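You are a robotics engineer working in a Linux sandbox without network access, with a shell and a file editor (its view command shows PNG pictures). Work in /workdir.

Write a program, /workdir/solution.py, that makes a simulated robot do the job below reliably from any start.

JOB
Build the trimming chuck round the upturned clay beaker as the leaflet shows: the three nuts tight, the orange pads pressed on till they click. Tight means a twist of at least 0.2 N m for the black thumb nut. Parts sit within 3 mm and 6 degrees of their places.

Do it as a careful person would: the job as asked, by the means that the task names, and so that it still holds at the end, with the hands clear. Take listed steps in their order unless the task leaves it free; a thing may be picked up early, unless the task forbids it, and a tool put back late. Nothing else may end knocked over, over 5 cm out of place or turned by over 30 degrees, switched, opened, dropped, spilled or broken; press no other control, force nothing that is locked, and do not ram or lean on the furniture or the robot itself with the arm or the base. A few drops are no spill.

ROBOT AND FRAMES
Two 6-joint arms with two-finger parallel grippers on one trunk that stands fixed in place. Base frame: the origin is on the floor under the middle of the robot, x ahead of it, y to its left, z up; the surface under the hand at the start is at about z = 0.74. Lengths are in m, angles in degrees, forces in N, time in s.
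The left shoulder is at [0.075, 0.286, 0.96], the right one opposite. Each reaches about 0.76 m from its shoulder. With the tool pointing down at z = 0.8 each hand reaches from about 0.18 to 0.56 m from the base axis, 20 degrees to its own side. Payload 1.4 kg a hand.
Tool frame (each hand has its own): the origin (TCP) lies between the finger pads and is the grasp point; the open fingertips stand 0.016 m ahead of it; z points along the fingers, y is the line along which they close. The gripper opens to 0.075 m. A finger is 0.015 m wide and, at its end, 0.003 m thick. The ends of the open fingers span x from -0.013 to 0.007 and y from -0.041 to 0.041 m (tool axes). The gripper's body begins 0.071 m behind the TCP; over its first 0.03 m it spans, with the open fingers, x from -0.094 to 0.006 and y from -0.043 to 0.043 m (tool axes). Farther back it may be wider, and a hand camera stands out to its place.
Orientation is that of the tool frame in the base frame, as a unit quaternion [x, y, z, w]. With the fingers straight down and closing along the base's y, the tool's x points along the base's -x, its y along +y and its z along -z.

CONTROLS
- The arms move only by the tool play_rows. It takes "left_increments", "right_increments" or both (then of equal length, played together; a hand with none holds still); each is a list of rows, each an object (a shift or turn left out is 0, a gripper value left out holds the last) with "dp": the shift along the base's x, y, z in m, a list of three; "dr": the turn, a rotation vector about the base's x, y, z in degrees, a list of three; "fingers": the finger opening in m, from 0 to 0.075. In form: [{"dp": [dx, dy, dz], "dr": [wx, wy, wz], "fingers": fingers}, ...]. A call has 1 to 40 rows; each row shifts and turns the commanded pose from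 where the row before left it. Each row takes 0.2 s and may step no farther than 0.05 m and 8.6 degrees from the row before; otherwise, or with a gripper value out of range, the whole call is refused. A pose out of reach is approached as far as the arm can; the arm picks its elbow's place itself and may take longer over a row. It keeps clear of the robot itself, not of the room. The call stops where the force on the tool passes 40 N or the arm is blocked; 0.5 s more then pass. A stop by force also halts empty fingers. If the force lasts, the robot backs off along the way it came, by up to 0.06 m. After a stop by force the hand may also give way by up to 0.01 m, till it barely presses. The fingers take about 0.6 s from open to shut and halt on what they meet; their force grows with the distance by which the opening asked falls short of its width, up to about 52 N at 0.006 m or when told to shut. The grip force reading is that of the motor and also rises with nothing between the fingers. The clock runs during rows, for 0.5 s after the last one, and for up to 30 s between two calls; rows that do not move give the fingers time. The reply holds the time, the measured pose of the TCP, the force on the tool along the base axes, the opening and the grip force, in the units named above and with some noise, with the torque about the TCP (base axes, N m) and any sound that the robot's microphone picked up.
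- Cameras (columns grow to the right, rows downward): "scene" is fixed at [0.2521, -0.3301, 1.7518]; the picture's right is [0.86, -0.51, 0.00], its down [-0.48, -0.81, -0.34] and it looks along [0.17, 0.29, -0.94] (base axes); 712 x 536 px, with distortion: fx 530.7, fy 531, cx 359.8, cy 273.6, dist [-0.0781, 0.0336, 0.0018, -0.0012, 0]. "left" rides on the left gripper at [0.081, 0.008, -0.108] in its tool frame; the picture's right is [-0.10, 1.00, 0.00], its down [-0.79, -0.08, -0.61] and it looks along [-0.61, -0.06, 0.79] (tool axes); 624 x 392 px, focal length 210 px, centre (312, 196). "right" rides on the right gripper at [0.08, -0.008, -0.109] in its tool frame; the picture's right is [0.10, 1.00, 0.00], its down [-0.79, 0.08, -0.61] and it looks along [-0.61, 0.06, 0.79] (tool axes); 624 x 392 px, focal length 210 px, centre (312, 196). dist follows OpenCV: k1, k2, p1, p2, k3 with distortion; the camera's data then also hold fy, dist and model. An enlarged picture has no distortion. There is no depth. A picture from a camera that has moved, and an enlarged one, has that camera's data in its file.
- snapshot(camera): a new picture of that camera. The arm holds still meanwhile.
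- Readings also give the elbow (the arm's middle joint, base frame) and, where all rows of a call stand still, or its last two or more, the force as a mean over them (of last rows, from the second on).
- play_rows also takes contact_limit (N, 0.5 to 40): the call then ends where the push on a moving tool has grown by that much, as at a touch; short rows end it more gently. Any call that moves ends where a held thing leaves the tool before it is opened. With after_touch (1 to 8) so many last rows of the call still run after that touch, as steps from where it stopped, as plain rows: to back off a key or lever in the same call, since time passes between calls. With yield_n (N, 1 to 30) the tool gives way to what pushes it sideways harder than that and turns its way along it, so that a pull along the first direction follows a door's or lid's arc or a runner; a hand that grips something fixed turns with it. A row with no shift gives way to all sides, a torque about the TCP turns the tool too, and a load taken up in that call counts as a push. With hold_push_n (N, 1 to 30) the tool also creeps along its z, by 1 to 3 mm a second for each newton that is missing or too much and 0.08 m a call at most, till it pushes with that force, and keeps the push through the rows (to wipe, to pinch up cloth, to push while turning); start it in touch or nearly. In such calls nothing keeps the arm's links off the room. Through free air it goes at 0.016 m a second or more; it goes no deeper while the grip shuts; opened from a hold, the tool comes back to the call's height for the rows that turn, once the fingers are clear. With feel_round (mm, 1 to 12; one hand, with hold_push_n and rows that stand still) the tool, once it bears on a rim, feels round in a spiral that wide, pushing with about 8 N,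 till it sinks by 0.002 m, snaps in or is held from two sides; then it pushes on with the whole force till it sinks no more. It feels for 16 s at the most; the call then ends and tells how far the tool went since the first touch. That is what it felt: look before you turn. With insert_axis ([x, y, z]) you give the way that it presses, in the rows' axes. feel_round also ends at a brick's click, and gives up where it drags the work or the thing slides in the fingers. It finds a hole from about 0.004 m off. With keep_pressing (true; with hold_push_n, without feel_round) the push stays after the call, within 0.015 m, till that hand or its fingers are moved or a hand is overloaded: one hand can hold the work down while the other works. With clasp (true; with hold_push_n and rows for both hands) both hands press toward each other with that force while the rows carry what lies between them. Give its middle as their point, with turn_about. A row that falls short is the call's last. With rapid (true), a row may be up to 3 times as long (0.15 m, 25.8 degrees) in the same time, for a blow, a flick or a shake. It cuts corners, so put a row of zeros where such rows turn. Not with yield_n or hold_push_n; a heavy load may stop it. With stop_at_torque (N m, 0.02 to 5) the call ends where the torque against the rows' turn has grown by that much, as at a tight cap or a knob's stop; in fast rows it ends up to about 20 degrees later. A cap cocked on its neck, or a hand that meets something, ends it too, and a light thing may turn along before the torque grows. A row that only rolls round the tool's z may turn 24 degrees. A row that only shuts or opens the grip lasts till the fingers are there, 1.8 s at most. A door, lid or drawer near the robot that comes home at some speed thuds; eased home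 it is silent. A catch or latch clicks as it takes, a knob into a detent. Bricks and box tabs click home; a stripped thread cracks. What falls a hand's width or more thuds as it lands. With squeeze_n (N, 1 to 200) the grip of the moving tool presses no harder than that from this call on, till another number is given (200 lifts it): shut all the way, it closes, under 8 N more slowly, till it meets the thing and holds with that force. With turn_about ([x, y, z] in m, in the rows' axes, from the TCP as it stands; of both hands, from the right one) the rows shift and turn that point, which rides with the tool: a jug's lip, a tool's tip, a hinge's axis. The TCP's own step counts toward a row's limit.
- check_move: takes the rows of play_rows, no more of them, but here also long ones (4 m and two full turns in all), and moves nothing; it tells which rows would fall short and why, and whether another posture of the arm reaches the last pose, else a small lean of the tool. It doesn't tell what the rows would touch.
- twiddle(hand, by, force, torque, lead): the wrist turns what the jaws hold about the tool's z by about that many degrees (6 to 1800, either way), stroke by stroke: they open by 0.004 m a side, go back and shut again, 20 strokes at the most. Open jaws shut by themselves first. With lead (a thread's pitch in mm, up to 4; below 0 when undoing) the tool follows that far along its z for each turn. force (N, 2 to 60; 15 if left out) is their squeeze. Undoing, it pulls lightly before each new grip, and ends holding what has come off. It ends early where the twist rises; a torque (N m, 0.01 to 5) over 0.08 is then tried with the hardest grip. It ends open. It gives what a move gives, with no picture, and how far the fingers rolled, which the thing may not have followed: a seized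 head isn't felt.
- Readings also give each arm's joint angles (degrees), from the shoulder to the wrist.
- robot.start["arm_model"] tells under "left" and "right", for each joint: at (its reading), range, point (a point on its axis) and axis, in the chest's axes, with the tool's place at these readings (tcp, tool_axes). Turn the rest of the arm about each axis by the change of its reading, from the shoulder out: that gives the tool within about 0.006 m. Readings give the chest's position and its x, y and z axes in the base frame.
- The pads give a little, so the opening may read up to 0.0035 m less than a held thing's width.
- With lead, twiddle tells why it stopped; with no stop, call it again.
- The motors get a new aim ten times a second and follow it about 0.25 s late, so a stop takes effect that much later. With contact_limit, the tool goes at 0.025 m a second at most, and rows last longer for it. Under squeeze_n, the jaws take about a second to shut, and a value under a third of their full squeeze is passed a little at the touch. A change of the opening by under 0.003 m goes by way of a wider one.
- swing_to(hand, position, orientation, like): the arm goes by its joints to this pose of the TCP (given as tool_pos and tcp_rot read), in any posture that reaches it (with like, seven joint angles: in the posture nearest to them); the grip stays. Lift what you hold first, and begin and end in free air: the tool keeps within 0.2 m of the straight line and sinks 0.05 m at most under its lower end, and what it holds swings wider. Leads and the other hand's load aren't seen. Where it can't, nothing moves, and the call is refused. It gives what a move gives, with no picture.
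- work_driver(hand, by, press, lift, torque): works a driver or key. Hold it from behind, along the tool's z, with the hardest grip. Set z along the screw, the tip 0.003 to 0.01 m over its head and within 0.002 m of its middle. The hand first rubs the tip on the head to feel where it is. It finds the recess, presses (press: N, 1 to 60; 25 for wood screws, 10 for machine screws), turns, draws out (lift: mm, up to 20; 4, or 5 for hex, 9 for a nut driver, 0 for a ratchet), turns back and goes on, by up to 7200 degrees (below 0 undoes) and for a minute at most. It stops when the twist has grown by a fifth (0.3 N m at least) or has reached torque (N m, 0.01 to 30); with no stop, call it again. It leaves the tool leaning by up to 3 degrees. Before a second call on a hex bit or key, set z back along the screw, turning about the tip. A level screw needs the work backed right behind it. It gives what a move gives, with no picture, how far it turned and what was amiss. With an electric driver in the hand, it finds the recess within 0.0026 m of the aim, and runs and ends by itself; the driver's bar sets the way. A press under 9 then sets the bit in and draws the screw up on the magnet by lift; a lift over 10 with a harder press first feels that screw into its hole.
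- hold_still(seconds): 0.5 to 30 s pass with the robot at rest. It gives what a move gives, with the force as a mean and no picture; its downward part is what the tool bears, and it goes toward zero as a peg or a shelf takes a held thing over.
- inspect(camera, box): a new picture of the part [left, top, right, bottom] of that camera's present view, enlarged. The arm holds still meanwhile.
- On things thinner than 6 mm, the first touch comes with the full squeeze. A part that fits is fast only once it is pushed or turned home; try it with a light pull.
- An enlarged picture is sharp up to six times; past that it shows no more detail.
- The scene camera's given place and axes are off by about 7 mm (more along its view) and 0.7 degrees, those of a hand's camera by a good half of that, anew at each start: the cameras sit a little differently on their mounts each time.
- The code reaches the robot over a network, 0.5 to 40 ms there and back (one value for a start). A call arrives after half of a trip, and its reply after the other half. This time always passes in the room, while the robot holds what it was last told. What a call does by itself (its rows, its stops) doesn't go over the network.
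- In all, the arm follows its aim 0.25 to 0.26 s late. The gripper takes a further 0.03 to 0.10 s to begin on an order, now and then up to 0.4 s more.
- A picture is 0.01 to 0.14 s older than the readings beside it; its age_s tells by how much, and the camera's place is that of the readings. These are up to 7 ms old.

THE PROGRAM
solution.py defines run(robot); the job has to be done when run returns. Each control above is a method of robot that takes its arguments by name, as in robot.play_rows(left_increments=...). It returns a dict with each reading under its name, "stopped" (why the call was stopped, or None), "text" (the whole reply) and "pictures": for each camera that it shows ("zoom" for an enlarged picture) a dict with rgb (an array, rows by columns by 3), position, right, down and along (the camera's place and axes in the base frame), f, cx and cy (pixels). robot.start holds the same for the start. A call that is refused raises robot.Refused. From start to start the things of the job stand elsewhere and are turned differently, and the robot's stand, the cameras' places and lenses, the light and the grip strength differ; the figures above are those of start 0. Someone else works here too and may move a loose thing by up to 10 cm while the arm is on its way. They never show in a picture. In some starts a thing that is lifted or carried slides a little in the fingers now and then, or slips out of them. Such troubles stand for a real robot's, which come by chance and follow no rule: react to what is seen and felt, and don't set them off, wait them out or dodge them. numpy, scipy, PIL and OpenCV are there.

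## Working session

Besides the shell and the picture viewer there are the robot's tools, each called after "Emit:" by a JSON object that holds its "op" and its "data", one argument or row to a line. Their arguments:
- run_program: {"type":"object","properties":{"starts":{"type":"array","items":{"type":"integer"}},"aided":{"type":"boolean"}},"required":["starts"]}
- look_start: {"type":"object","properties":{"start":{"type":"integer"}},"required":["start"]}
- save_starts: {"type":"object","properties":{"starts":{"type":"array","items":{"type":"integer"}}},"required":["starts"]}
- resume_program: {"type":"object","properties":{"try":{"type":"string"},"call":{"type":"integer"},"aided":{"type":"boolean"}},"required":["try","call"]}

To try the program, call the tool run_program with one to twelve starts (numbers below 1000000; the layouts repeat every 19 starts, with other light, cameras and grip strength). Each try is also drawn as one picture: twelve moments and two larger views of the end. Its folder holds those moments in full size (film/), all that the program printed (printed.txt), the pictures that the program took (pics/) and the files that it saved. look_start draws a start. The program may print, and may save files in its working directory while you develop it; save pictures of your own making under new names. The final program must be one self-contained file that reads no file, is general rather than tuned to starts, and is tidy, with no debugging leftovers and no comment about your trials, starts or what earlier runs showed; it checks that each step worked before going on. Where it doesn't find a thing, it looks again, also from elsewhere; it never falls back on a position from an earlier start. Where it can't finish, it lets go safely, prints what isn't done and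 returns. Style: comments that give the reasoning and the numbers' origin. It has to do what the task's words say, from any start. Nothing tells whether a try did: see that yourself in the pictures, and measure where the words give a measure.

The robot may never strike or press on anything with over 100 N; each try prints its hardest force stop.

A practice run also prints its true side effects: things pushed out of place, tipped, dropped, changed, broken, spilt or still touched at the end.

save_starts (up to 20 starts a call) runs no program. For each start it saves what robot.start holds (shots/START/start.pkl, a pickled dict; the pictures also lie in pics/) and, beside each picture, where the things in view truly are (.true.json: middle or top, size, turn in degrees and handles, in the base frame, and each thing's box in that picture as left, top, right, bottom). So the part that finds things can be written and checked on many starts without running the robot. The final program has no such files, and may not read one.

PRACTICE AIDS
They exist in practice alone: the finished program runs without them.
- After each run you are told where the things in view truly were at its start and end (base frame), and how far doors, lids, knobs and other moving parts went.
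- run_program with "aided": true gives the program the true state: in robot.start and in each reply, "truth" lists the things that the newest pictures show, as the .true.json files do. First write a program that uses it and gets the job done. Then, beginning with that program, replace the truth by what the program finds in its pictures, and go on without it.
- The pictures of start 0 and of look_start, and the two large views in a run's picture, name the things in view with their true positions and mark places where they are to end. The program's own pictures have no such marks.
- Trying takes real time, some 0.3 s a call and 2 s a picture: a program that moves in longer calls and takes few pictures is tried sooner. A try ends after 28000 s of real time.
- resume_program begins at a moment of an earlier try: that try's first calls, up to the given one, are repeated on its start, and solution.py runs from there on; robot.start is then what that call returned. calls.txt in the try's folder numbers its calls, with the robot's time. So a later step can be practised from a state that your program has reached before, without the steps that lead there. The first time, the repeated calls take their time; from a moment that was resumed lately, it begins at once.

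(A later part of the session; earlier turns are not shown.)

```bash
cd /workdir; cat src/80_job.py
```

```text
# ---------------------------------------------------------------- the chuck

# The leaflet's steps 2 to 9, in its order. For each kind of part: what guides it, the middle of
# the mouth (stud's tip, hole, ...) on that guide, the heights over the plate's face of that mouth
# and of the part's underside when it is home, and how far from the plate's middle it then stands.
SOCKET_CIRCLE = STUD_CIRCLE - SLIDER_SPAN
STEPS = {
    "slider": ("plate", (STUD_CIRCLE, 0, STUD_HEIGHT), STUD_HEIGHT, 0.0, SOCKET_CIRCLE),
    "nut": ("plate", (STUD_CIRCLE, 0, STUD_HEIGHT), STUD_HEIGHT, SLIDER_BAR, STUD_CIRCLE),
    "pin": ("plate", (0, 0, 0), 0.0, -PIN_HOLE, 0.0),
    "cone": ("pin", (0, 0, 46 * MM), 46 * MM - PIN_HOLE, 0.0, 0.0),
    "beaker": ("plate", (0, 0, 0), 46 * MM - PIN_HOLE, 0.0, 0.0),
    "rod": ("slider", (0, 0, SOCKET_MOUTH), SOCKET_MOUTH, SOCKET_FLOOR, SOCKET_CIRCLE),
    "pad": ("rod", (0, 0, 72 * MM), SOCKET_FLOOR + 72 * MM, SOCKET_FLOOR + ROD_COLLAR, SOCKET_CIRCLE),
    "spinner": ("beaker", (0, 0, 105 * MM), 105 * MM, 105 * MM, 0.0),
}
PLAY = doubt(0.7, 1)        # how much a fitted part can shift and rock in its seat
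THREAD_PITCH = 1 * MM
TIGHT = 0.45                # N m; twice what is asked leaves room for error in the reading
TRIES = 6                   # at any one step, before giving up


class Seat:
    """One place in the chuck and the part that sits there."""

    def __init__(self, kind, slot, plate, below):
        self.kind, self.slot, self.plate, self.below = kind, slot, plate, below
        self.thing, self.done, self.clicked = None, False, False
        self.point, mouth, self.level, radius = STEPS[kind][1:]
        self.depth = mouth - self.level
        self.ghost = Thing(kind, plate.pose @ SLOTS[slot] @ frame((radius, 0, self.level)))
        # A nut only drops as far as the start of its thread, some 7 mm short of home.
        self.home = 9 * MM if kind == "nut" else 2.3 * MM

    def __str__(self):
        return self.kind + (f" {self.slot + 1}" if KIT[self.kind] > 1 else "")

    @property
    def guide(self):
        return self.below.thing if self.below else self.plate

    @property
    def mouth(self):
        """The frame of the mouth, upright, where the guide was last seen."""
        pose = self.guide.pose if self.below else self.plate.pose @ SLOTS[self.slot]
        x, y, _ = carry(pose, self.point)
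        if self.kind == "spinner":  # midway, it is true both to the beaker and to the plate
            x, y = (np.array([x, y]) + self.plate.place[:2]) / 2
        return upright(x, y, PLATE_FACE + self.level + self.depth, heading(pose))

    @property
    def goal(self):
        return self.mouth @ frame((-SLIDER_SPAN if self.kind == "slider" else 0, 0, -self.depth))

    def offset(self, pose):
        """How far a part at that pose is to the side of the mouth's axis, and above home."""
        hole = pose @ frame((SLIDER_SPAN if self.kind == "slider" else 0, 0, 0))
        return apart(hole, self.mouth), pose[2, 3] - self.goal[2, 3]

    def on_rails(self, height):
        return self.kind == "slider" and height < 2 * RAIL_HEIGHT

    def holds(self, pose, doubtful=0.0):
        """Whether a part at that pose, give or take what is doubtful of it, is home.

        The limits leave some margin on the 3 mm and 6 degrees that are allowed. A pad that has
        clicked can only be where its rod is, and would take the rod along if it were lifted.
        """
        aside, above = np.array(self.offset(pose)) - max(doubtful, 6 * MM * self.clicked)
        true = tilt(pose) < (10 if doubtful or self.clicked else 4.5) * DEG
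        return true and aside < (1.6 if self.kind == "spinner" else 2.8) * MM and above < self.home


class RackHole(Seat):
    """A hole in the rack, as the seat for a rod that has to be put back."""

    kind, guide, depth, home, clicked = "rod", None, RACK_DEPTH, 8 * MM, False

    def __init__(self, rack, hole):
        self.guide, self.hole = rack, hole

    def __str__(self):
        return "rod for the rack"

    @property
    def mouth(self):
        return upright(*(self.guide.pose @ self.hole)[:2, 3], TABLE + self.hole[2, 3] + RACK_DEPTH)


class Job(Hands):
    """Builds the chuck seat by seat, and takes stock afresh whenever something goes wrong."""

    def __init__(self, robot):
        super().__init__(robot)
        self.seats = []
        # A fit that breaks down numerically is a mishap like any other.
        self.mishaps = Trouble, robot.Refused, ValueError, cv2.error

    def lay_out(self):
        self.anchor()
        for kind, (guide, *_) in STEPS.items():
            below = [seat for seat in self.seats if seat.kind == guide] or [None]
            self.seats += [Seat(kind, slot, self.plate, below[slot % len(below)]) for slot in range(KIT[kind])]
        self.survey()
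        self.ghosts = [seat.ghost for seat in self.seats]

    def look_ahead(self):
        """Fetch now, while the plate is still low, what the growing chuck would put out of reach."""
        order = list(STEPS)
        for kind in order:
            later = [ghost for ghost in self.ghosts if order.index(ghost.kind) <= order.index(kind)]
            gone = [thing for earlier in order[:order.index(kind)] for thing in self.loose(earlier)]
            for thing in self.loose(kind):
                on_table = thing.place[2] < TABLE + 2 * MM and not thing.fallen
                if on_table and not self.takeable(thing, *gone, extra=later):
                    self.free_up(thing, later)

    def next_seat(self):
        """The open seat of the earliest step; the farthest first, lest near parts bar the way."""
        waiting = [seat for seat in self.seats if not seat.done]
        return max((seat for seat in waiting if seat.kind == waiting[0].kind), default=None,
                   key=lambda seat: min(arm.bearing(seat.mouth[:3, 3])[1] for arm in self.arms))

    def fill(self, seat):
        """Put a part into a seat, unless one is there already."""
        things = self.loose(seat.kind)
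        if not things:
            raise Trouble(f"no loose {seat.kind} is to be seen")
        thing = next((thing for thing in things if seat.holds(thing.pose)), None)
        if thing is None:
            # What has fallen goes first, before it can roll on or get in the way.
            strays = [thing for thing in things if thing.fallen or thing.place[2] > TABLE + 10 * MM]
            move = self.fetch(strays or things, seat.goal, seat.depth + 15 * MM)
            thing = move.thing
            self.insert(move.arm, seat, move.placed)
        elif seat.kind == "pad" and not seat.clicked:
            move = self.plan(thing, seat.goal, 15 * MM)
            self.grasp(move)
            self.click(move.arm, seat, move.taken)
            self.let_go(move.arm)
        seat.thing, thing.fitted, thing.spread = thing, True, PLAY

    def insert(self, arm, seat, azimuth):
        """Put the held part into its seat, let go, and see that it sits there."""
        thing, guide, arm.heard_click = arm.held, seat.guide, False
        self.travel(arm, self.holding(arm, seat.goal, azimuth, seat.depth + 15 * MM))
        centre = seat.mouth[:3, 3]
        lowest = self.holding(arm, seat.goal, azimuth)
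        self.make_room(arm, [lowest])
        cameras = arm, self.take_post(arm, centre, lowest)

        def see():
            if guide.spread is not None:
                guide.spread = PLAY
            wanted = [thing] if guide.fitted else [thing, guide]
            if not self.look(wanted, centre, max(thing.shape.reach, 25 * MM), *cameras):
                self.check_hold(arm, cameras[1])
            print("   at", np.round(np.array(seat.offset(thing.pose)) / MM, 1), round(tilt(thing.pose) / DEG, 1), "lag", np.round(arm.lag[:3] / MM, 1))  # DEV
            return seat.offset(thing.pose)

        for count, stir in enumerate(np.linspace(2.5, 5, 8) * MM):
            if count % 3 == 0:      # take bearings, and again if the part keeps catching
                rim = seat.depth
                if count:
                    arm.glide(self.holding(arm, seat.goal, azimuth, rim + 15 * MM))
                self.look([self.plate if guide.fitted else guide], centre, 0.1, *cameras, thorough=True)
                self.check_hold(arm, cameras[1])
            for _ in range(3):
                arm.glide(self.holding(arm, seat.goal, azimuth, rim + 3 * MM))
                if see()[0] < 1.0 * MM:
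                    break
            self.work_in(arm, seat, azimuth, stir)
            arm.grip_spread = arm.grip_spread + doubt(1, 1)     # a push may shift it in the grip
            aside, above = see()
            if above < seat.home or (seat.kind == "pad" and arm.heard_click):
                break
            rim = RAIL_HEIGHT if seat.on_rails(above) else seat.depth
        else:
            raise Trouble(f"the {seat} will not go in")
        # No snug fit centres the beaker and the spinner, so that is done by eye.
        for enough in np.array([0.7, 0.8, 1.0, 1.2, 1.4]) * MM if seat.kind in ("beaker", "spinner") else ():
            if aside > enough:
                arm.glide(self.holding(arm, seat.goal, azimuth, 2.5 * MM))
                self.lower(arm, seat.goal, azimuth, -0.5 * MM)
                aside, _ = see()
        if seat.kind == "pad":
            self.click(arm, seat, azimuth)
        self.let_go(arm)
        self.find_again(thing, 10 * MM, *cameras)
        print("   final", seat, np.round(np.array(seat.offset(thing.pose)) / MM, 1), round(tilt(thing.pose) / DEG, 1))  # DEV
        if not seat.holds(thing.pose):
            raise Trouble(f"the {seat} does not sit right")

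    def set_down(self, arm, pose, azimuth):
        """A rod only stands in the rack, where it has to be worked in like any other seat."""
        thing = arm.held
        if thing.kind != "rod" or azimuth is None:
            return super().set_down(arm, pose, azimuth)
        rack = self.loose("rack")[0]
        seat = RackHole(rack, min(RACK_HOLES, key=lambda hole: apart(rack.pose @ hole, pose)))
        self.insert(arm, seat, azimuth)
        thing.pose, thing.spread = seat.goal, STANDING

    def work_in(self, arm, seat, azimuth, stir):
        """Lower the part; where it catches on a rim, stir it under a light push and go on."""
        goal, caught = seat.goal, np.inf
        for _ in range(4):
            height = self.lower(arm, goal, azimuth, (-3.5 if seat.depth else -0.5) * MM, leg=3 * MM)
            print("   lowered", round(height / MM, 1), np.round(arm.lag[:3] / MM, 1))  # DEV
            if height < seat.home or height > caught - 1.5 * MM or not seat.depth:
                return
            caught, poses = height, []
            for share in np.r_[np.linspace(0.25, 1, 26), 0]:    # two and a half widening rounds
                way = share * stir * np.array([np.cos(21 * share), np.sin(21 * share), 0])
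                if seat.on_rails(height):   # its stud holds one end, so it is swung about that
                    pivot = frame((SLIDER_SPAN, 0, 0))
                    poses.append(goal @ pivot @ upright(0, 0, 0, 1.6 * way[0] / SLIDER_SPAN) @ inverse(pivot))
                else:
                    poses.append(shifted(goal, way))
            arm.reach_for([self.holding(arm, pose, azimuth, height - 3 * MM) for pose in poses])

    def click(self, arm, seat, azimuth):
        """Press a pad on until it has been heard to click; 14 mm of lag is about 20 N."""
        for give in np.array([5, 8, 11, 14]) * MM:
            self.lower(arm, seat.goal, azimuth, -20 * MM, leg=3 * MM, give=give)
            print("   press", np.round(arm.lag[:3] / MM, 1), arm.force, arm.heard_click)  # DEV
            seat.clicked = arm.heard_click
            if seat.clicked:
                return
        raise Trouble(f"the {seat} did not click")

    # ------------------------------------------------------------ nuts

    def strokes(self, nut):
        """The arm, pitch and run of azimuths (falling: clockwise) that turn a nut the most."""
        sunk = [nut.place[0], nut.place[1], PLATE_FACE + SLIDER_BAR]
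        relief, best = self.relief(nut), (0, None)
        tables = [self.costs("nut", place, relief, spare=RELEASE, slack=4 * MM) for place in (nut.place, sunk)]
        for arm, table in zip(self.arms, np.maximum(*tables)):
            ahead = round(arm.bearing(nut.place)[0] / TURN_STEP)
            turns = np.arange(ahead + 17, ahead - 18, -1)   # wider strokes would miss the axis
            for pitch, costs in zip(PITCHES, table):
                costs = costs[turns % len(AZIMUTHS)]
                runs, count = ndimage.label(np.isfinite(costs))
                for run in (runs == i + 1 for i in range(count)):
                    worth = (run.sum() - 1) / (4 + costs[run].mean())
                    if worth > best[0]:
                        best = worth, (arm, pitch, turns[run] * TURN_STEP)
        if best[1] is None:
            raise Trouble("no hand can turn the nut")
        return best[1]

    def tighten(self, seat):
        """Run a nut down its stud, turning the leaning hand about the stud's axis, and seat it."""
        nut = seat.thing
        arm, pitch, azimuths = self.strokes(nut)
        print("strokes", arm.side, round(pitch / DEG), np.round(azimuths[[0, -1]] / DEG))  # DEV
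        self.last_move = Move(0, nut, arm, pitch, azimuths[0], azimuths[-1], PLAIN, seat.goal)
        span = azimuths[0] - azimuths[-1]
        azimuths = np.linspace(azimuths[0], azimuths[-1], int(span / (8 * DEG)) + 2)
        frictions = []      # the torque read at the end of free strokes is the joints' own

        def grip(azimuth, height):
            return grip_pose("nut", raised(seat.goal, height), azimuth, pitch)

        def stroke(height):
            """Turn once through the azimuths; whether the nut came tight."""
            friction, twists = np.clip(np.median(frictions or [0]), 0, 0.3), []
            azimuth = azimuths[0]
            while azimuth > azimuths[-1]:
                if twists and twists[-1] > 0.15:    # it bears: go on in small steps
                    azimuth -= 5 * DEG
                    arm.reach_for([grip(azimuth, height)] * 2)
                elif arm.reach_for([grip(a, height - THREAD_PITCH * (azimuths[0] - a) / (2 * np.pi))
                                    for a in azimuths[azimuths < azimuth]], stop_at_torque=0.3):
                    frictions.append(arm.torque[2])
                    return False
                else:
                    azimuth += min(wrap(azimuth_of(arm.pose) - azimuth), 0) - 5 * DEG
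                    arm.reach_for([grip(azimuth, height)] * 2)
                twists.append(arm.torque[2] - friction)
                print("      twist", round(azimuth / DEG), round(twists[-1], 2), np.round(arm.lag[5] / DEG, 1))  # DEV
                if twists[-1] >= TIGHT:
                    break
            arm.play([arm.reading] * 2)
            # A weak grip slides round the nut before the full twist is reached.
            return twists[-1] >= TIGHT or sum(twist > 0.3 for twist in twists) >= 5

        self.straddle(arm, nut, azimuths[-1], pitch, spare=RELEASE)
        self.make_room(arm, [grip(azimuth, 0) for azimuth in azimuths])
        for count in range(int(12 * 2 * np.pi / span)):     # six or seven turns are due
            back = [azimuth for azimuth in azimuths[::-1] if wrap(azimuth - azimuth_of(arm.pose)) > 0]
            arm.follow([grip(azimuth, seat.offset(nut.pose)[1]) for azimuth in [*back, azimuths[0]]])
            nut.spread = doubt((0.4, 0.4, 1), 0.7)
            if count % 3 == 0:
                self.find_again(nut, 15 * MM, arm)
            arm.set_fingers(0.0)
            if abs(arm.opening - GRIPS["nut"][0] * MM) > 4.5 * MM:
                raise Trouble("the fingers missed the nut")
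            # A push of 3 N starts the thread; after that the hand only follows its lead.
            height = seat.offset(nut.pose)[1]
            tight = stroke(height - 1.5 * MM * (height > 4.5 * MM))
            print("   stroke", count, round(height / MM, 1), tight, arm.torque, np.round(arm.lag / [MM, MM, MM, DEG, DEG, DEG], 1))  # DEV
            arm.set_fingers(open_for("nut", RELEASE))
            if tight:
                break
            nut.pose = raised(nut.pose, -THREAD_PITCH * span / (2 * np.pi))
        else:
            raise Trouble(f"{seat} does not come tight")
        self.rise_from(arm, nut)
        self.find_again(nut, 15 * MM, arm)
        print("   tight at", np.round(np.array(seat.offset(nut.pose)) / MM, 1))  # DEV
        if seat.offset(nut.pose)[1] > 2.5 * MM:
            raise Trouble(f"{seat} binds before it is down")

    # ------------------------------------------------------------ the whole

    def still_holds(self, arm):
        """Feel whether the part is still between the fingers; if not, note where it fell."""
        thing = arm.held
        if thing:
            arm.set_fingers(0.0)
            if arm.opening < (GRIPS[thing.kind][0] - 5) * MM:
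                self.things.remove(thing)
                self.dropped.append(thing)
                thing.pose, arm.held = arm.pose @ arm.grip, None
        return arm.held is not None

    def free_hands(self):
        """After a mishap: put down what is still held, open the fingers and lift them clear."""
        for arm in self.arms:
            if not self.still_holds(arm):
                arm.set_fingers(min(arm.opening + 2 * RELEASE, WIDE_OPEN), squeeze_n=200)
            clear = pulled_in(arm, [raised(arm.pose, 35 * MM)], 4 * MM)[0]     # past the deepest seat
            if clear[2, 3] < 1.0:
                arm.reach_for(between(arm.pose, clear, 6 * MM))
            if arm.held:
                with contextlib.suppress(Trouble):
                    self.put_aside(arm)
            if self.still_holds(arm):   # there is no better place for it than straight down
                pose = arm.pose @ arm.grip
                with contextlib.suppress(Trouble):
                    self.lower(arm, pose, None, TABLE - pose[2, 3] - 5 * MM)
                self.dropped.append(arm.held)
                self.let_go(arm)

    def inspect(self):
        """With the hands clear, see that every part that shows is still in its place.

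        From up here the cameras are good to some 3 mm only, so this is no measure of the fit
        (that was taken from close by) but tells if anything has been knocked since.
        """
        self.face_both(20 * DEG)
        for seat in self.seats:
            thing = seat.thing
            thing.spread = PLAY
            pictures = [self.eyes.shoot(arm, thing.middle, thing.shape.reach + 30 * MM)
                        for arm in (*self.arms, None)]
            share = self.eyes.study(pictures, [thing])[thing]
            print("   inspect", seat, share, np.round(np.array(seat.offset(thing.pose)) / MM, 1), round(tilt(thing.pose) / DEG, 1))  # DEV
            if share is not None and (share < GONE or not seat.holds(thing.pose, 3 * MM)):
                if seat.kind == "spinner":  # nothing rests on it, so it can be put on again
                    seat.thing, seat.done, thing.fitted = None, False, False
                raise Trouble(f"the {seat} has not stayed in its place")

    def build(self):
        """Work through the leaflet; after any mishap, free the hands and take stock afresh."""
        failures, stale = collections.Counter(), False
        while True:
            step, self.last_move = "taking stock", None
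            try:
                if stale:
                    self.free_hands()
                    self.survey()
                step = "clearing the way"
                if failures[step] < 3:      # it is only a precaution
                    self.look_ahead()
                while seat := self.next_seat():
                    step = str(seat)
                    self.check_table()
                    if seat.thing is None:
                        self.fill(seat)
                    if seat.kind == "nut":
                        self.tighten(seat)
                    seat.done, self.last_move = True, None
                    self.failed.clear()
                step = "the last look"
                return self.inspect()
            except self.mishaps as trouble:
                print(f"!! {step}: {trouble}")  # DEV
                if not isinstance(trouble, Trouble): traceback.print_exc(file=sys.stdout)  # DEV
                failures[step] += 1
                if failures[step] == TRIES:
                    raise Trouble(f"{step}: {trouble}") from trouble
                if self.last_move:
                    self.failed.append(self.last_move)
                stale = True


def run(robot):
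    job = Job(robot)
    try:
        job.lay_out()
        job.build()
    except job.mishaps as trouble:
        with contextlib.suppress(*job.mishaps):
            job.free_hands()
            job.face_both(None)
        undone = [str(seat) for seat in job.seats if not seat.done] or ["the check of the whole chuck"]
        print(f"Gave up at {trouble}. Not done: {', '.join(undone) if job.seats else 'everything'}.")
    else:
        print("The chuck is built: the nuts are tight and the pads have clicked.")
```

```bash
cd /workdir; cat src/65_survey.py src/60_eyes.py
```

```text
# ---------------------------------------------------------------- surveying the table

# What the kit holds, large things first, so that each is struck from the view before smaller
# ones are sought.
KIT = {"plate": 1, "rack": 1, "rod": 3, "beaker": 1, "cone": 1, "slider": 3, "pad": 3,
       "spinner": 1, "nut": 3, "pin": 1}

# Colours as logarithms of their ratio to the table's, which cancels light and colour cast:
# ranges of brightness, of red over green and of green over blue. Steel has no colour of its own.
ANY, GREY = (-9, 9), (-0.16, 0.16)
TINTS = {
    "table": ((-0.8, 0.17), GREY, GREY), "plate": ((0.1, 9), GREY, GREY),
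    "cone": ((0.1, 9), GREY, GREY), "nut": ((-9, -0.27), (-0.25, 0.25), (-0.3, 0.3)),
    "slider": (ANY, (-9, -0.15), (-9, -0.1)), "pad": (ANY, (0.45, 9), (0.1, 9)),
    "beaker": ((-9, 0), (0.35, 9), (0.2, 9)), "spinner": (ANY, (0.03, 0.5), (0.3, 9)),
    "rack": (ANY, (0.15, 0.75), (0.3, 9)), "steel": (ANY, (-0.3, 0.3), (-0.3, 0.3)),
}
# The turns worth trying, in degrees: up to the thing's symmetry, in steps its fit can bridge.
YAWS = {"plate": range(0, 120, 3), "rack": range(0, 180, 4), "slider": range(0, 360, 12)}
SURE = 0.65         # a fit this good is taken without looking further
TALLEST = 0.2       # things that are not of the kit are taken to be no higher than this


def attitudes(kind, roll=0):
    """The poses worth trying for a part that rests over the origin, rolled over by so many degrees."""
    pose = resting(kind, rot([roll * DEG, 0, 0]))
    yaws = range(0, 360, 10) if roll else YAWS.get(kind, [0])
    return [upright(0, 0, 0, yaw * DEG) @ pose for yaw in yaws]


def box_mean(grid, width):
    cells = 2 * round(width / Relief.CELL / 2) + 1
    return cv2.blur(grid.astype(np.float32), (cells, cells))


class Overview:
    """All that one camera (a hand's, or else the scene's) sees of the table."""

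    def __init__(self, eyes, arm=None):
        self.eyes, self.arm = eyes, arm
        self.name = arm.side if arm else "scene"
        self.size = np.array(eyes.lenses[self.name]["rgb"].shape[1::-1])
        # Doubled, a pixel is about a millimetre of table for either kind of camera.
        self.picture = eyes.enlarge(self.name, [0, 0, *self.size], scale=2)
        self.places = Relief.places()
        self.reachable = np.min([a.bearing(self.places)[1] for a in eyes.arms], 0) < 0.85
        self.reachable &= Relief.bare(eyes.arms) < TABLE + MM
        self.struck = np.zeros(self.picture.size[::-1], bool)
        self.measure_tints()
        for thing in eyes.things:
            self.strike(thing)

    def sample(self, image, heights):
        """The image as it falls on the map's cells at those heights; zero outside the view."""
        points = np.dstack([self.places, np.broadcast_to(heights, Relief.CELLS)])
        pixels = self.picture.project(self.eyes.camera(self.arm), points)[0]
        return cv2.remap(image.astype(np.float32), pixels.astype(np.float32), None, cv2.INTER_NEAREST)

    def measure_tints(self):
        """Most of what the arms can reach is table; its colour is followed across the picture."""
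        logs = np.log(cv2.GaussianBlur(self.picture.rgb, (0, 0), 1).astype(np.float32) + 8)
        self.tints = logs @ np.array([[1 / 3, 1, 0], [1 / 3, -1, 1], [1 / 3, 0, -1]], np.float32)
        x, y = np.moveaxis(self.places, -1, 0)
        middle = self.sample(self.tints, TABLE)[(x > 0.2) & (x < 0.65) & (np.abs(y) < 0.5)]
        self.tints -= np.median(middle[middle[:, 0] > np.log(9)], axis=0)
        plain = (np.abs(self.tints) < [0.2, 0.1, 0.1]).all(-1, keepdims=True)
        sums = np.dstack([self.tints * plain, plain]).astype(np.float32)
        sums = cv2.blur(cv2.blur(sums, (201, 201)), (201, 201))
        self.tints -= sums[..., :3] / (sums[..., 3:] + 0.1)

    def coloured(self, kind):
        low, high = np.array(TINTS[kind], np.float32).T
        return cv2.inRange(self.tints, low, high) > 0

    def edgy(self):
        """Where nine enlarged pictures show sharp edges: all that gives thin steel away."""
        edgy = np.zeros_like(self.struck)
        for corner in itertools.product((0, 0.3, 0.6), repeat=2):
            tile = self.eyes.enlarge(self.name, [*self.size * corner, *self.size * np.add(corner, 0.4)])
            scale = self.picture.f / tile.f
            warp = np.c_[scale * np.eye(2), self.picture.centre - scale * tile.centre]
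            edges = np.pad(norm(tile.grain)[8:-8, 8:-8], 8)
            edgy |= cv2.warpAffine(edges, warp, self.picture.size) > 0.6
        return edgy

    def silhouette(self, kind, pose, margin=0.0):
        """The pixels that a part would cover, and those within a margin of it."""
        covered = np.zeros_like(self.struck, np.uint8)
        for solid in SHAPES[kind].solids:
            pixels, depth = self.picture.project(self.eyes.camera(self.arm), carry(pose, solid.points))
            if depth.min() > 0.05:
                hull = cv2.convexHull(pixels.round().astype(np.int32))
                cv2.fillConvexPoly(covered, hull, 1)
                cv2.polylines(covered, [hull], True, 1, int(2 * margin * self.picture.f / depth.min()) + 1)
        return covered > 0

    def strike(self, thing):
        """Mark the pixels that a known thing accounts for."""
        self.struck |= self.silhouette(thing.kind, thing.pose, 4 * MM)

    def likeness(self, kind, pose):
        """How well a pose suits the colours: the kind's own within it, the table's around it."""
        within, rim, beyond = (self.silhouette(kind, pose, margin * MM) for margin in (0, 4, 9))
        own = self.coloured(kind if kind in TINTS else "steel")
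        if not within.any():
            return 0.0
        if kind != "plate" and carry(pose, part_skin(kind, 5 * MM))[:, 2].min() > TABLE + 3 * MM:
            # On a support it is seen against that, mirrors that if steel, and may be half hidden.
            return min(own[within].mean() / 0.4, 1) if kind in TINTS else 1.0
        plain = (self.coloured("table") | self.struck)[beyond & ~rim]
        return min((own & ~self.struck)[within].mean() / 0.75, 1) * min(plain.mean() / 0.9, 1) ** 2

    def spots(self, kind, height, size):
        """Places (at that height) of patches of a kind's colour and size on the open table."""
        def around(grid):
            near, far = span + 16 * MM, span + 50 * MM
            return (box_mean(grid, far) * far ** 2 - box_mean(grid, near) * near ** 2) / (far ** 2 - near ** 2)

        span = size.max()
        own = self.sample((self.coloured(kind) if kind in TINTS else self.edgy) & ~self.struck, height)
        plain = around(self.sample(self.coloured("table") | self.struck, height))
        patch = (box_mean(box_mean(own, span), span / 2) - around(own)) * span / size.min()
        peaks = (patch > 0.2) & (patch == ndimage.maximum_filter(patch, int(span / Relief.CELL) + 3))
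        score = np.where(peaks & (plain > 0.35) & self.reachable, patch * plain ** 2, 0)
        spots = []
        while score.max() > 0 and len(spots) < 2 * KIT[kind] + 8:
            place = self.places.reshape(-1, 2)[score.argmax()]
            spots.append(np.r_[place, height])
            score[norm(self.places - place) < span / 2] = 0
        return spots

    def fits(self, picture, kind, poses, slack):
        """Try poses of a part, each up to slack off, on a close-up; the best three and how they fit."""
        shape, camera = SHAPES[kind], Unknown(self.eyes.camera(self.arm))
        middle = carry(poses[0], shape.middle)
        blockers = [(t.shape.solids, t.pose, 0.3 * MM) for t in self.eyes.things
                    if norm(t.middle - middle) < t.shape.reach + shape.reach + 0.03]
        pixel, depth = picture.project(camera.pose, middle)
        trials = []
        for pose in poses:
            trial = Sighting(picture, camera, shape, Unknown(pose), lambda: blockers)
            shift, score = best_shift(trial, int(slack * picture.f / depth))
            pose = shifted(pose, picture.ground(camera.pose, pixel + shift, middle[2]) - middle)
            trial.thing = Unknown(pose, STANDING)
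            trials.append((score, trial))
        for _, trial in sorted(trials, key=by_score, reverse=True)[:3]:
            if trial.count >= 8:
                adjust([trial], (4, 2, 1))
                yield trial.share * min(best_shift(trial, 1)[1] / 0.5, 1), trial.thing.pose

    def examine(self, kind, poses, slack):
        """Which of some poses suits both the edges in a close-up and the colours best, and how well."""
        shape = SHAPES[kind]
        picture = self.eyes.shoot(self.arm, carry(poses[0], shape.middle), shape.reach + slack)
        return max(((edges * self.likeness(kind, pose), pose)
                    for edges, pose in self.fits(picture, kind, poses, slack)), key=by_score, default=(0, None))

    def trials(self, kind, hints):
        """Close-up fits of a kind at each place where one may stand, the likeliest first."""
        shape, poses = SHAPES[kind], attitudes(kind)
        size = np.ptp(shape.bounds, axis=0)[:2]
        slack = 12 * MM + 0.1 * size.max()
        yield from (self.examine(kind, [pose], slack) for pose in hints)
        if kind == "rod":
            for rack in [thing for thing in self.eyes.things if thing.kind == "rack"]:
                yield from (self.examine(kind, [rack.pose @ hole], 4 * MM) for hole in RACK_HOLES)
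            return
        level = PLATE_FACE if kind == "plate" else TABLE
        poses = [raised(pose, level + shape.bounds[0][2]) for pose in poses]
        for spot in self.spots(kind, carry(poses[0], shape.middle)[2], size):
            quality, pose = self.examine(kind, [shifted(p, spot * [1, 1, 0]) for p in poses], slack)
            if quality > FOUND and norm(carry(pose, shape.middle) - spot) > slack / 2:
                quality, pose = self.examine(kind, [pose], slack)   # it may lie farther off still
            yield quality, pose

    def find(self, kind, least, hints):
        """Add to the known things what is missing of a kind and fits at least that well.

        Fits that fall short of that are added to the hints, for other views to try.
        """
        def same(a, b):
            return norm((a.middle - b.middle)[:2]) < 12 * MM

        known = [thing for thing in self.eyes.things if thing.kind == kind]
        missing, fits = KIT[kind] - len(known), []
        for count, (quality, pose) in enumerate(self.trials(kind, list(hints)) if missing else ()):
            thing = Thing(kind, pose, STANDING)
            if quality > FOUND and not any(same(thing, other) for other in known):
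                # A plain bit of steel fits many things.
                quality *= self.eyes.trust(thing) * (0.82 if kind == "pin" else 1)
                fits = [fit for fit in fits if not same(thing, fit[1]) or fit[0] > quality]
                if not any(same(thing, fit[1]) for fit in fits):
                    fits.append((quality, thing))
            tried = count + 1 >= len(hints) + len(RACK_HOLES) * (kind == "rod")
            if tried and sum(quality > SURE for quality, _ in fits) >= missing:
                break
        fits.sort(key=by_score, reverse=True)
        self.log = [(round(q, 2), t.middle[:2].round(3), t.fallen, q > least) for q, t in fits]  # DEV
        for quality, thing in fits[:missing]:
            if quality > least:
                self.eyes.things.append(thing)
                self.strike(thing)
            elif all(apart(thing.pose, pose) > 8 * MM for pose in hints):
                hints.append(thing.pose)

    def novelties(self, kind):
        """Pixels amid patches of a kind's colour that were not there at first and are no known part."""
        picture, camera = self.picture, self.eyes.camera(self.arm)
        change = np.min([cv2.GaussianBlur(norm(picture.tone - tone), (0, 0), 2)
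                         for tone in self.eyes.laid_out], 0)
        new = (change > 2 * np.median(change) + 4) & self.coloured(kind if kind in TINTS else "steel")
        if kind not in TINTS:   # the table where a part used to stand is new and grey, too
            new &= ndimage.maximum_filter(norm(picture.grain), 9) > 0.5
        for thing in self.eyes.things:
            if thing.kind in GRIPS:
                new &= ~self.silhouette(thing.kind, thing.pose, 3 * MM)
        size = SHAPES[kind].reach / MM
        new = cv2.GaussianBlur(new.astype(np.float32), (0, 0), size / 3)
        rows, columns = np.nonzero((new > 0.06) & (new == ndimage.maximum_filter(new, int(size))))
        pixels = np.c_[columns, rows][np.argsort(-new[rows, columns])]
        places = picture.ground(camera, pixels, TABLE)
        self.new = new  # DEV
        return pixels[self.reachable.ravel()[Relief.cells(places)] & self.eyes.in_view(places, 0.0)][:8]

    def leads(self, kind):
        """For each novelty: how well a part fits it at best, a close-up, and its likeliest poses there."""
        shape, camera, slack = SHAPES[kind], self.eyes.camera(self.arm), 8 * MM + SHAPES[kind].reach / 2
        for pixel in self.novelties(kind):
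            def on_ray(height):
                return self.picture.ground(camera, pixel, height)

            levels = [TABLE]
            for thing in self.eyes.things:      # it may have landed on top of something
                top = thing.place[2] + (0 if thing.kind == "plate" else thing.shape.height)
                point = carry(inverse(thing.pose), on_ray(top))
                if not thing.fallen and min(solid.distance(point) for solid in thing.shape.solids) < 8 * MM:
                    levels.append(top)
            picture, fits = self.eyes.shoot(self.arm, on_ray(TABLE), shape.reach + slack), []
            for level, roll in itertools.product(levels, (0, *TOPPLED.get(kind, ()))):
                poses = attitudes(kind, roll)
                place = on_ray(level + carry(poses[0], shape.middle)[2])
                poses = [shifted(pose, [*place[:2], level]) for pose in poses]
                fits += sorted(self.fits(picture, kind, poses, slack), key=by_score, reverse=True)[:2]
            fits.sort(key=by_score, reverse=True)
            print("   lead", kind, on_ray(TABLE), [(round(float(q), 2), round(tilt(p) / DEG), round((p[2, 3] - TABLE) / MM)) for q, p in fits[:6]])  # DEV
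            if fits:
                yield fits[0][0], picture, [pose for _, pose in fits[:12]]

    def clutter(self):
        """How high unknown things can be in each cell, going by where the table shows.

        A thing that stands in a cell hides the table behind every point of its height.
        """
        # A black thing's lit top is no darker than a shadow, but lies close to its dark parts.
        known = ndimage.binary_dilation(self.struck, iterations=6)
        black = ndimage.binary_opening((self.tints[..., 0] < -0.9) & ~known, iterations=3)
        dim = ndimage.binary_dilation(black, iterations=25) & (self.tints[..., 0] < -0.25)
        covered = (dim | ~self.coloured("table")) & ~known
        covered = cv2.morphologyEx(covered.astype(np.uint8), cv2.MORPH_OPEN, np.ones((5, 5)))
        # Small grey islands are drawings on a leaflet rather than table.
        _, patches, stats, _ = cv2.connectedComponentsWithStats(1 - covered)
        free = (covered == 0) & (stats[patches, cv2.CC_STAT_AREA] > 150 ** 2)
        possible = np.ones(Relief.CELLS, bool)
        heights = np.full(Relief.CELLS, TABLE, np.float32)
        for height in np.arange(0, TALLEST, 10 * MM) + TABLE:
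            possible &= self.sample(free, height) == 0
            heights[possible] = height + 10 * MM
        return heights


# ---------------------------------------------------------------- looking

STANDING = doubt((4, 4, 0.2), (0.1, 0.1, 4))        # a loose part as the scene camera places it
TUMBLED = doubt(4, 8)                               # one that rests askew on other things
FRESH_GRIP = doubt(2, 3)
FOUND = 0.4     # share of a part's visible edges that a picture must bear out
GONE = 0.25     # and the share that bare table or a shadow may feign
RESTLESS = doubt(0.2, 0.3)      # what a held part may do between two looks
LOST = Arm.UNKNOWN / 4          # what is in doubt again once a hand has turned up out of place
JOLTS = np.arange(-30, 31, 10) * MM     # a fit finds its own way over some 5 mm

Fit = collections.namedtuple("Fit", "share lost seen tools scene poses")


class Eyes:
    """The three cameras, and joint fits of the hands and the parts to their pictures."""

    def __init__(self, robot, arms, things):
        self.robot, self.arms, self.things = robot, arms, things
        self.lenses = {name: robot.start["pictures"][name] for name in ("scene", "left", "right")}
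        # The stated error of the scene camera, which is larger along its view.
        self.scene = Picture(self.lenses["scene"]).given
        self.scene_spread = doubt((8, 8, 14), 0.8)
        self.laid_out = []  # the scene camera's views of the table before anything was touched
        self.mirages = []   # parts that were not to be had where they had been seen

    def trust(self, thing):
        """How much a sighting counts, given how often one like it has come to nothing."""
        return 0.75 ** sum(other.kind == thing.kind and norm(other.middle - thing.middle) < 12 * MM
                           and other.pose[:3, 2] @ thing.pose[:3, 2] > 0.96 for other in self.mirages)

    def camera(self, arm):
        return self.scene if arm is None else arm.pose @ arm.mount

    def in_view(self, places, margin):
        """Whether no arm comes between the scene camera and each place, give or take a margin."""
        eye = self.scene[:3, 3]
        limbs = np.concatenate([beads(arm, [arm.pose])[0] for arm in self.arms]) - eye
        return norm(np.cross(limbs, unit(places - eye)[..., None, :])).min(-1) > 0.07 + margin

    def enlarge(self, name, box, scale=1):
        data = self.robot.inspect(camera=name, box=[int(round(v)) for v in box])["pictures"]["zoom"]
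        rgb = cv2.resize(data["rgb"], None, fx=scale, fy=scale)
        return Picture({**data, "rgb": rgb, **{key: data[key] * scale for key in ("f", "cx", "cy")}})

    def shoot(self, arm, centre, radius):
        """A picture, by a hand's camera or else the scene's, of a ball that big round centre."""
        name = arm.side if arm else "scene"
        lens = self.lenses[name]
        size = np.array(lens["rgb"].shape[1::-1])
        local = carry(inverse(self.camera(arm)), centre)
        local[2] = max(local[2], 0.02)
        flat = local[:2] / local[2]
        k1, k2 = lens.get("dist", (0, 0))[:2]
        middle = flat * (1 + k1 * (flat @ flat) + k2 * (flat @ flat) ** 2) * lens["f"]
        # Enlarging past six times shows no more.
        half = size / 2 * np.clip(2 * radius / local[2] * lens["f"] / size[1], 1 / 6, 1)
        middle = np.clip(middle + [lens["cx"], lens["cy"]], half, size - half)
        picture = self.enlarge(name, [*(middle - half), *(middle + half)])
        picture.arm = arm
        if arm:
            arm.note(picture.given @ inverse(arm.given_mount))
        return picture

    def calibrate(self, arm):
        """Find where the camera truly sits on its hand, from the outline of the open fingers."""
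        arm.set_fingers(WIDE_OPEN)
        picture = self.enlarge(arm.side, [225, 140, 399, 250])
        arm.mount = arm.given_mount = inverse(arm.reading) @ picture.given
        fits = []
        for depth in np.arange(-9, 10, 3) * MM:     # a wrong scale would match one finger only
            camera = Unknown(arm.given_mount, doubt(4, 0.2))
            camera.local = shifted(camera.guess, camera.guess[:3, 2] * depth)
            fits.append(Sighting(picture, camera, finger_outline(), Unknown(np.eye(4))))
            align(fits[-1:])
            adjust(fits[-1:], (8, 5, 3, 1.5, 1))
        best = max(fits, key=lambda fit: fit.share)
        arm.mount = best.camera.local
        return best.share > 0.8

    def blockers(self, picture, poses, tools):
        """What may hide things in a picture, each as (owner, solids, pose, margin)."""
        found = [(thing, thing.shape.solids, unknown, 0.3 * MM) for thing, unknown in poses.items()]
        for arm in self.arms:
            if arm is picture.arm:
                found.append((arm, arm.solids()[:9], tools[arm], 1 * MM))
            else:
                found.append((arm, arm.solids(), tools[arm], 2.5 * MM))
                joints = arm.linkage.limb(arm.pose)
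                links = [Convex(np.concatenate([corners(*[(-0.045, 0.045)] * 3) + end for end in ends]))
                         for ends in zip(joints, joints[1:])]
                found.append((arm, links, Unknown(np.eye(4)), 0.0))
        return found

    def sightings(self, picture, camera, poses, tools, shown):
        """A sighting of each of the shown things that lies within the picture."""
        eye = camera.pose[:3, 3]

        def cone(solids, unknown):
            points = carry(unknown.pose, [solid.middle for solid in solids])
            middle = points.mean(0)
            reach = (norm(points - middle) + [solid.reach for solid in solids]).max() + 0.02
            return unit(middle - eye), np.arcsin(min(reach / norm(middle - eye), 1))

        def overlap(a, b):
            return np.arccos(np.clip(a[0] @ b[0], -1, 1)) < a[1] + b[1]

        middle, corner = unit(picture.rays(camera.pose, [picture.size / 2, (0, 0)]))
        view = middle, 1.3 * np.arccos(middle @ corner)
        blockers = [(b, cone(b[1], b[2])) for b in self.blockers(picture, poses, tools)]
        found = {}
        for thing in shown:
            own = cone(thing.shape.solids, poses[thing])
            if overlap(own, view):
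                near = [b for b, other in blockers
                        if b[0] is not thing and (b[0] in self.arms or overlap(own, other))]
                found[thing] = Sighting(picture, camera, thing.shape, poses[thing],
                                        lambda near=near: [(s, u.pose, g) for _, s, u, g in near])
        return found

    def fit(self, pictures, wanted, lost=None, jolt=0.0):
        """Fit the hands and the things to pictures; a lost hand sets out a jolt along its view."""
        tools = {arm: Unknown(arm.pose, arm.spread) for arm in self.arms}
        if lost:
            effect = lost.effect(lost.reading)
            tools[lost] = Unknown(lost.pose, lost.spread + effect @ LOST @ effect.T)
            tools[lost].local = shifted(lost.pose, self.camera(lost)[:3, 2] * jolt)
        scene = Unknown(self.scene, self.scene_spread)
        poses = {thing: Unknown(thing.pose, thing.spread) for thing in self.things}
        for arm in self.arms:
            if arm.held:
                poses[arm.held] = Unknown(arm.grip, arm.grip_spread + RESTLESS, tools[arm])
        shown = [*wanted, *(t for t in self.things if t not in wanted and t.fitted)]
        cameras = {arm: Unknown(arm.mount, None, tools[arm]) for arm in self.arms} | {None: scene}
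        seen = [self.sightings(p, cameras[p.arm], poses, tools, shown) for p in pictures]
        every = [sighting for group in seen for sighting in group.values()]
        if every:
            align([s for group in seen for thing, s in group.items() if thing in wanted] or every)
            adjust(every)
        share = sum(s.matched for s in every) / max(sum(s.count for s in every), 1)
        return Fit(share - 0.02 * bool(lost), lost, seen, tools, scene, {t: poses[t] for t in shown})

    def study(self, pictures, wanted, learn=True, thorough=False):
        """Fit the hands and the things to pictures just taken.

        Returns the share of each wanted thing's visible edges that was found (None if too
        few are visible). Only what was found is learnt from. Seen from a wrong distance, half
        of the edges can still be made to fit, so a thorough study tries other distances, too.
        """
        fits = [self.fit(pictures, wanted)]
        fits += [self.fit(pictures, wanted, picture.arm, jolt) for picture in pictures
                 for jolt in JOLTS if thorough and picture.arm]
        _, lost, seen, tools, scene, poses = max(fits, key=by_score)
        if lost: print("!! lost", lost.side, round(fits[0].share, 3), round(max(f.share for f in fits) + 0.02, 3), np.round(gap(tools[lost].local, lost.pose)[:3] / MM, 1))  # DEV
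        shares = {}
        for thing in poses:
            own = [group[thing] for group in seen if thing in group]
            count = sum(s.count for s in own)
            shares[thing] = sum(s.matched for s in own) / count if count >= 12 else None
        self.last = seen, shares  # DEV
        if not learn or any(shares[thing] is not None and shares[thing] < FOUND for thing in wanted):
            return {thing: shares[thing] for thing in wanted}
        if lost:
            lost.covariance += LOST
        for arm in self.arms:
            if tools[arm].spread is not tools[arm].doubt:
                arm.learn(tools[arm])
        self.scene, self.scene_spread = scene.local, scene.spread + doubt(0.1, 0.01)
        for thing, unknown in poses.items():
            if unknown.doubt is not None and (shares[thing] or 0) >= FOUND:
                thing.pose = unknown.pose
                holder = next((arm for arm in self.arms if arm.held is thing), None)
                if holder:
                    holder.grip, holder.grip_spread = unknown.local, unknown.spread
                else:
                    # Half of the old doubt is kept, as one look shares its errors with the next.
                    thing.spread = (unknown.spread + thing.spread) / 2
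        return {thing: shares[thing] for thing in wanted}
```

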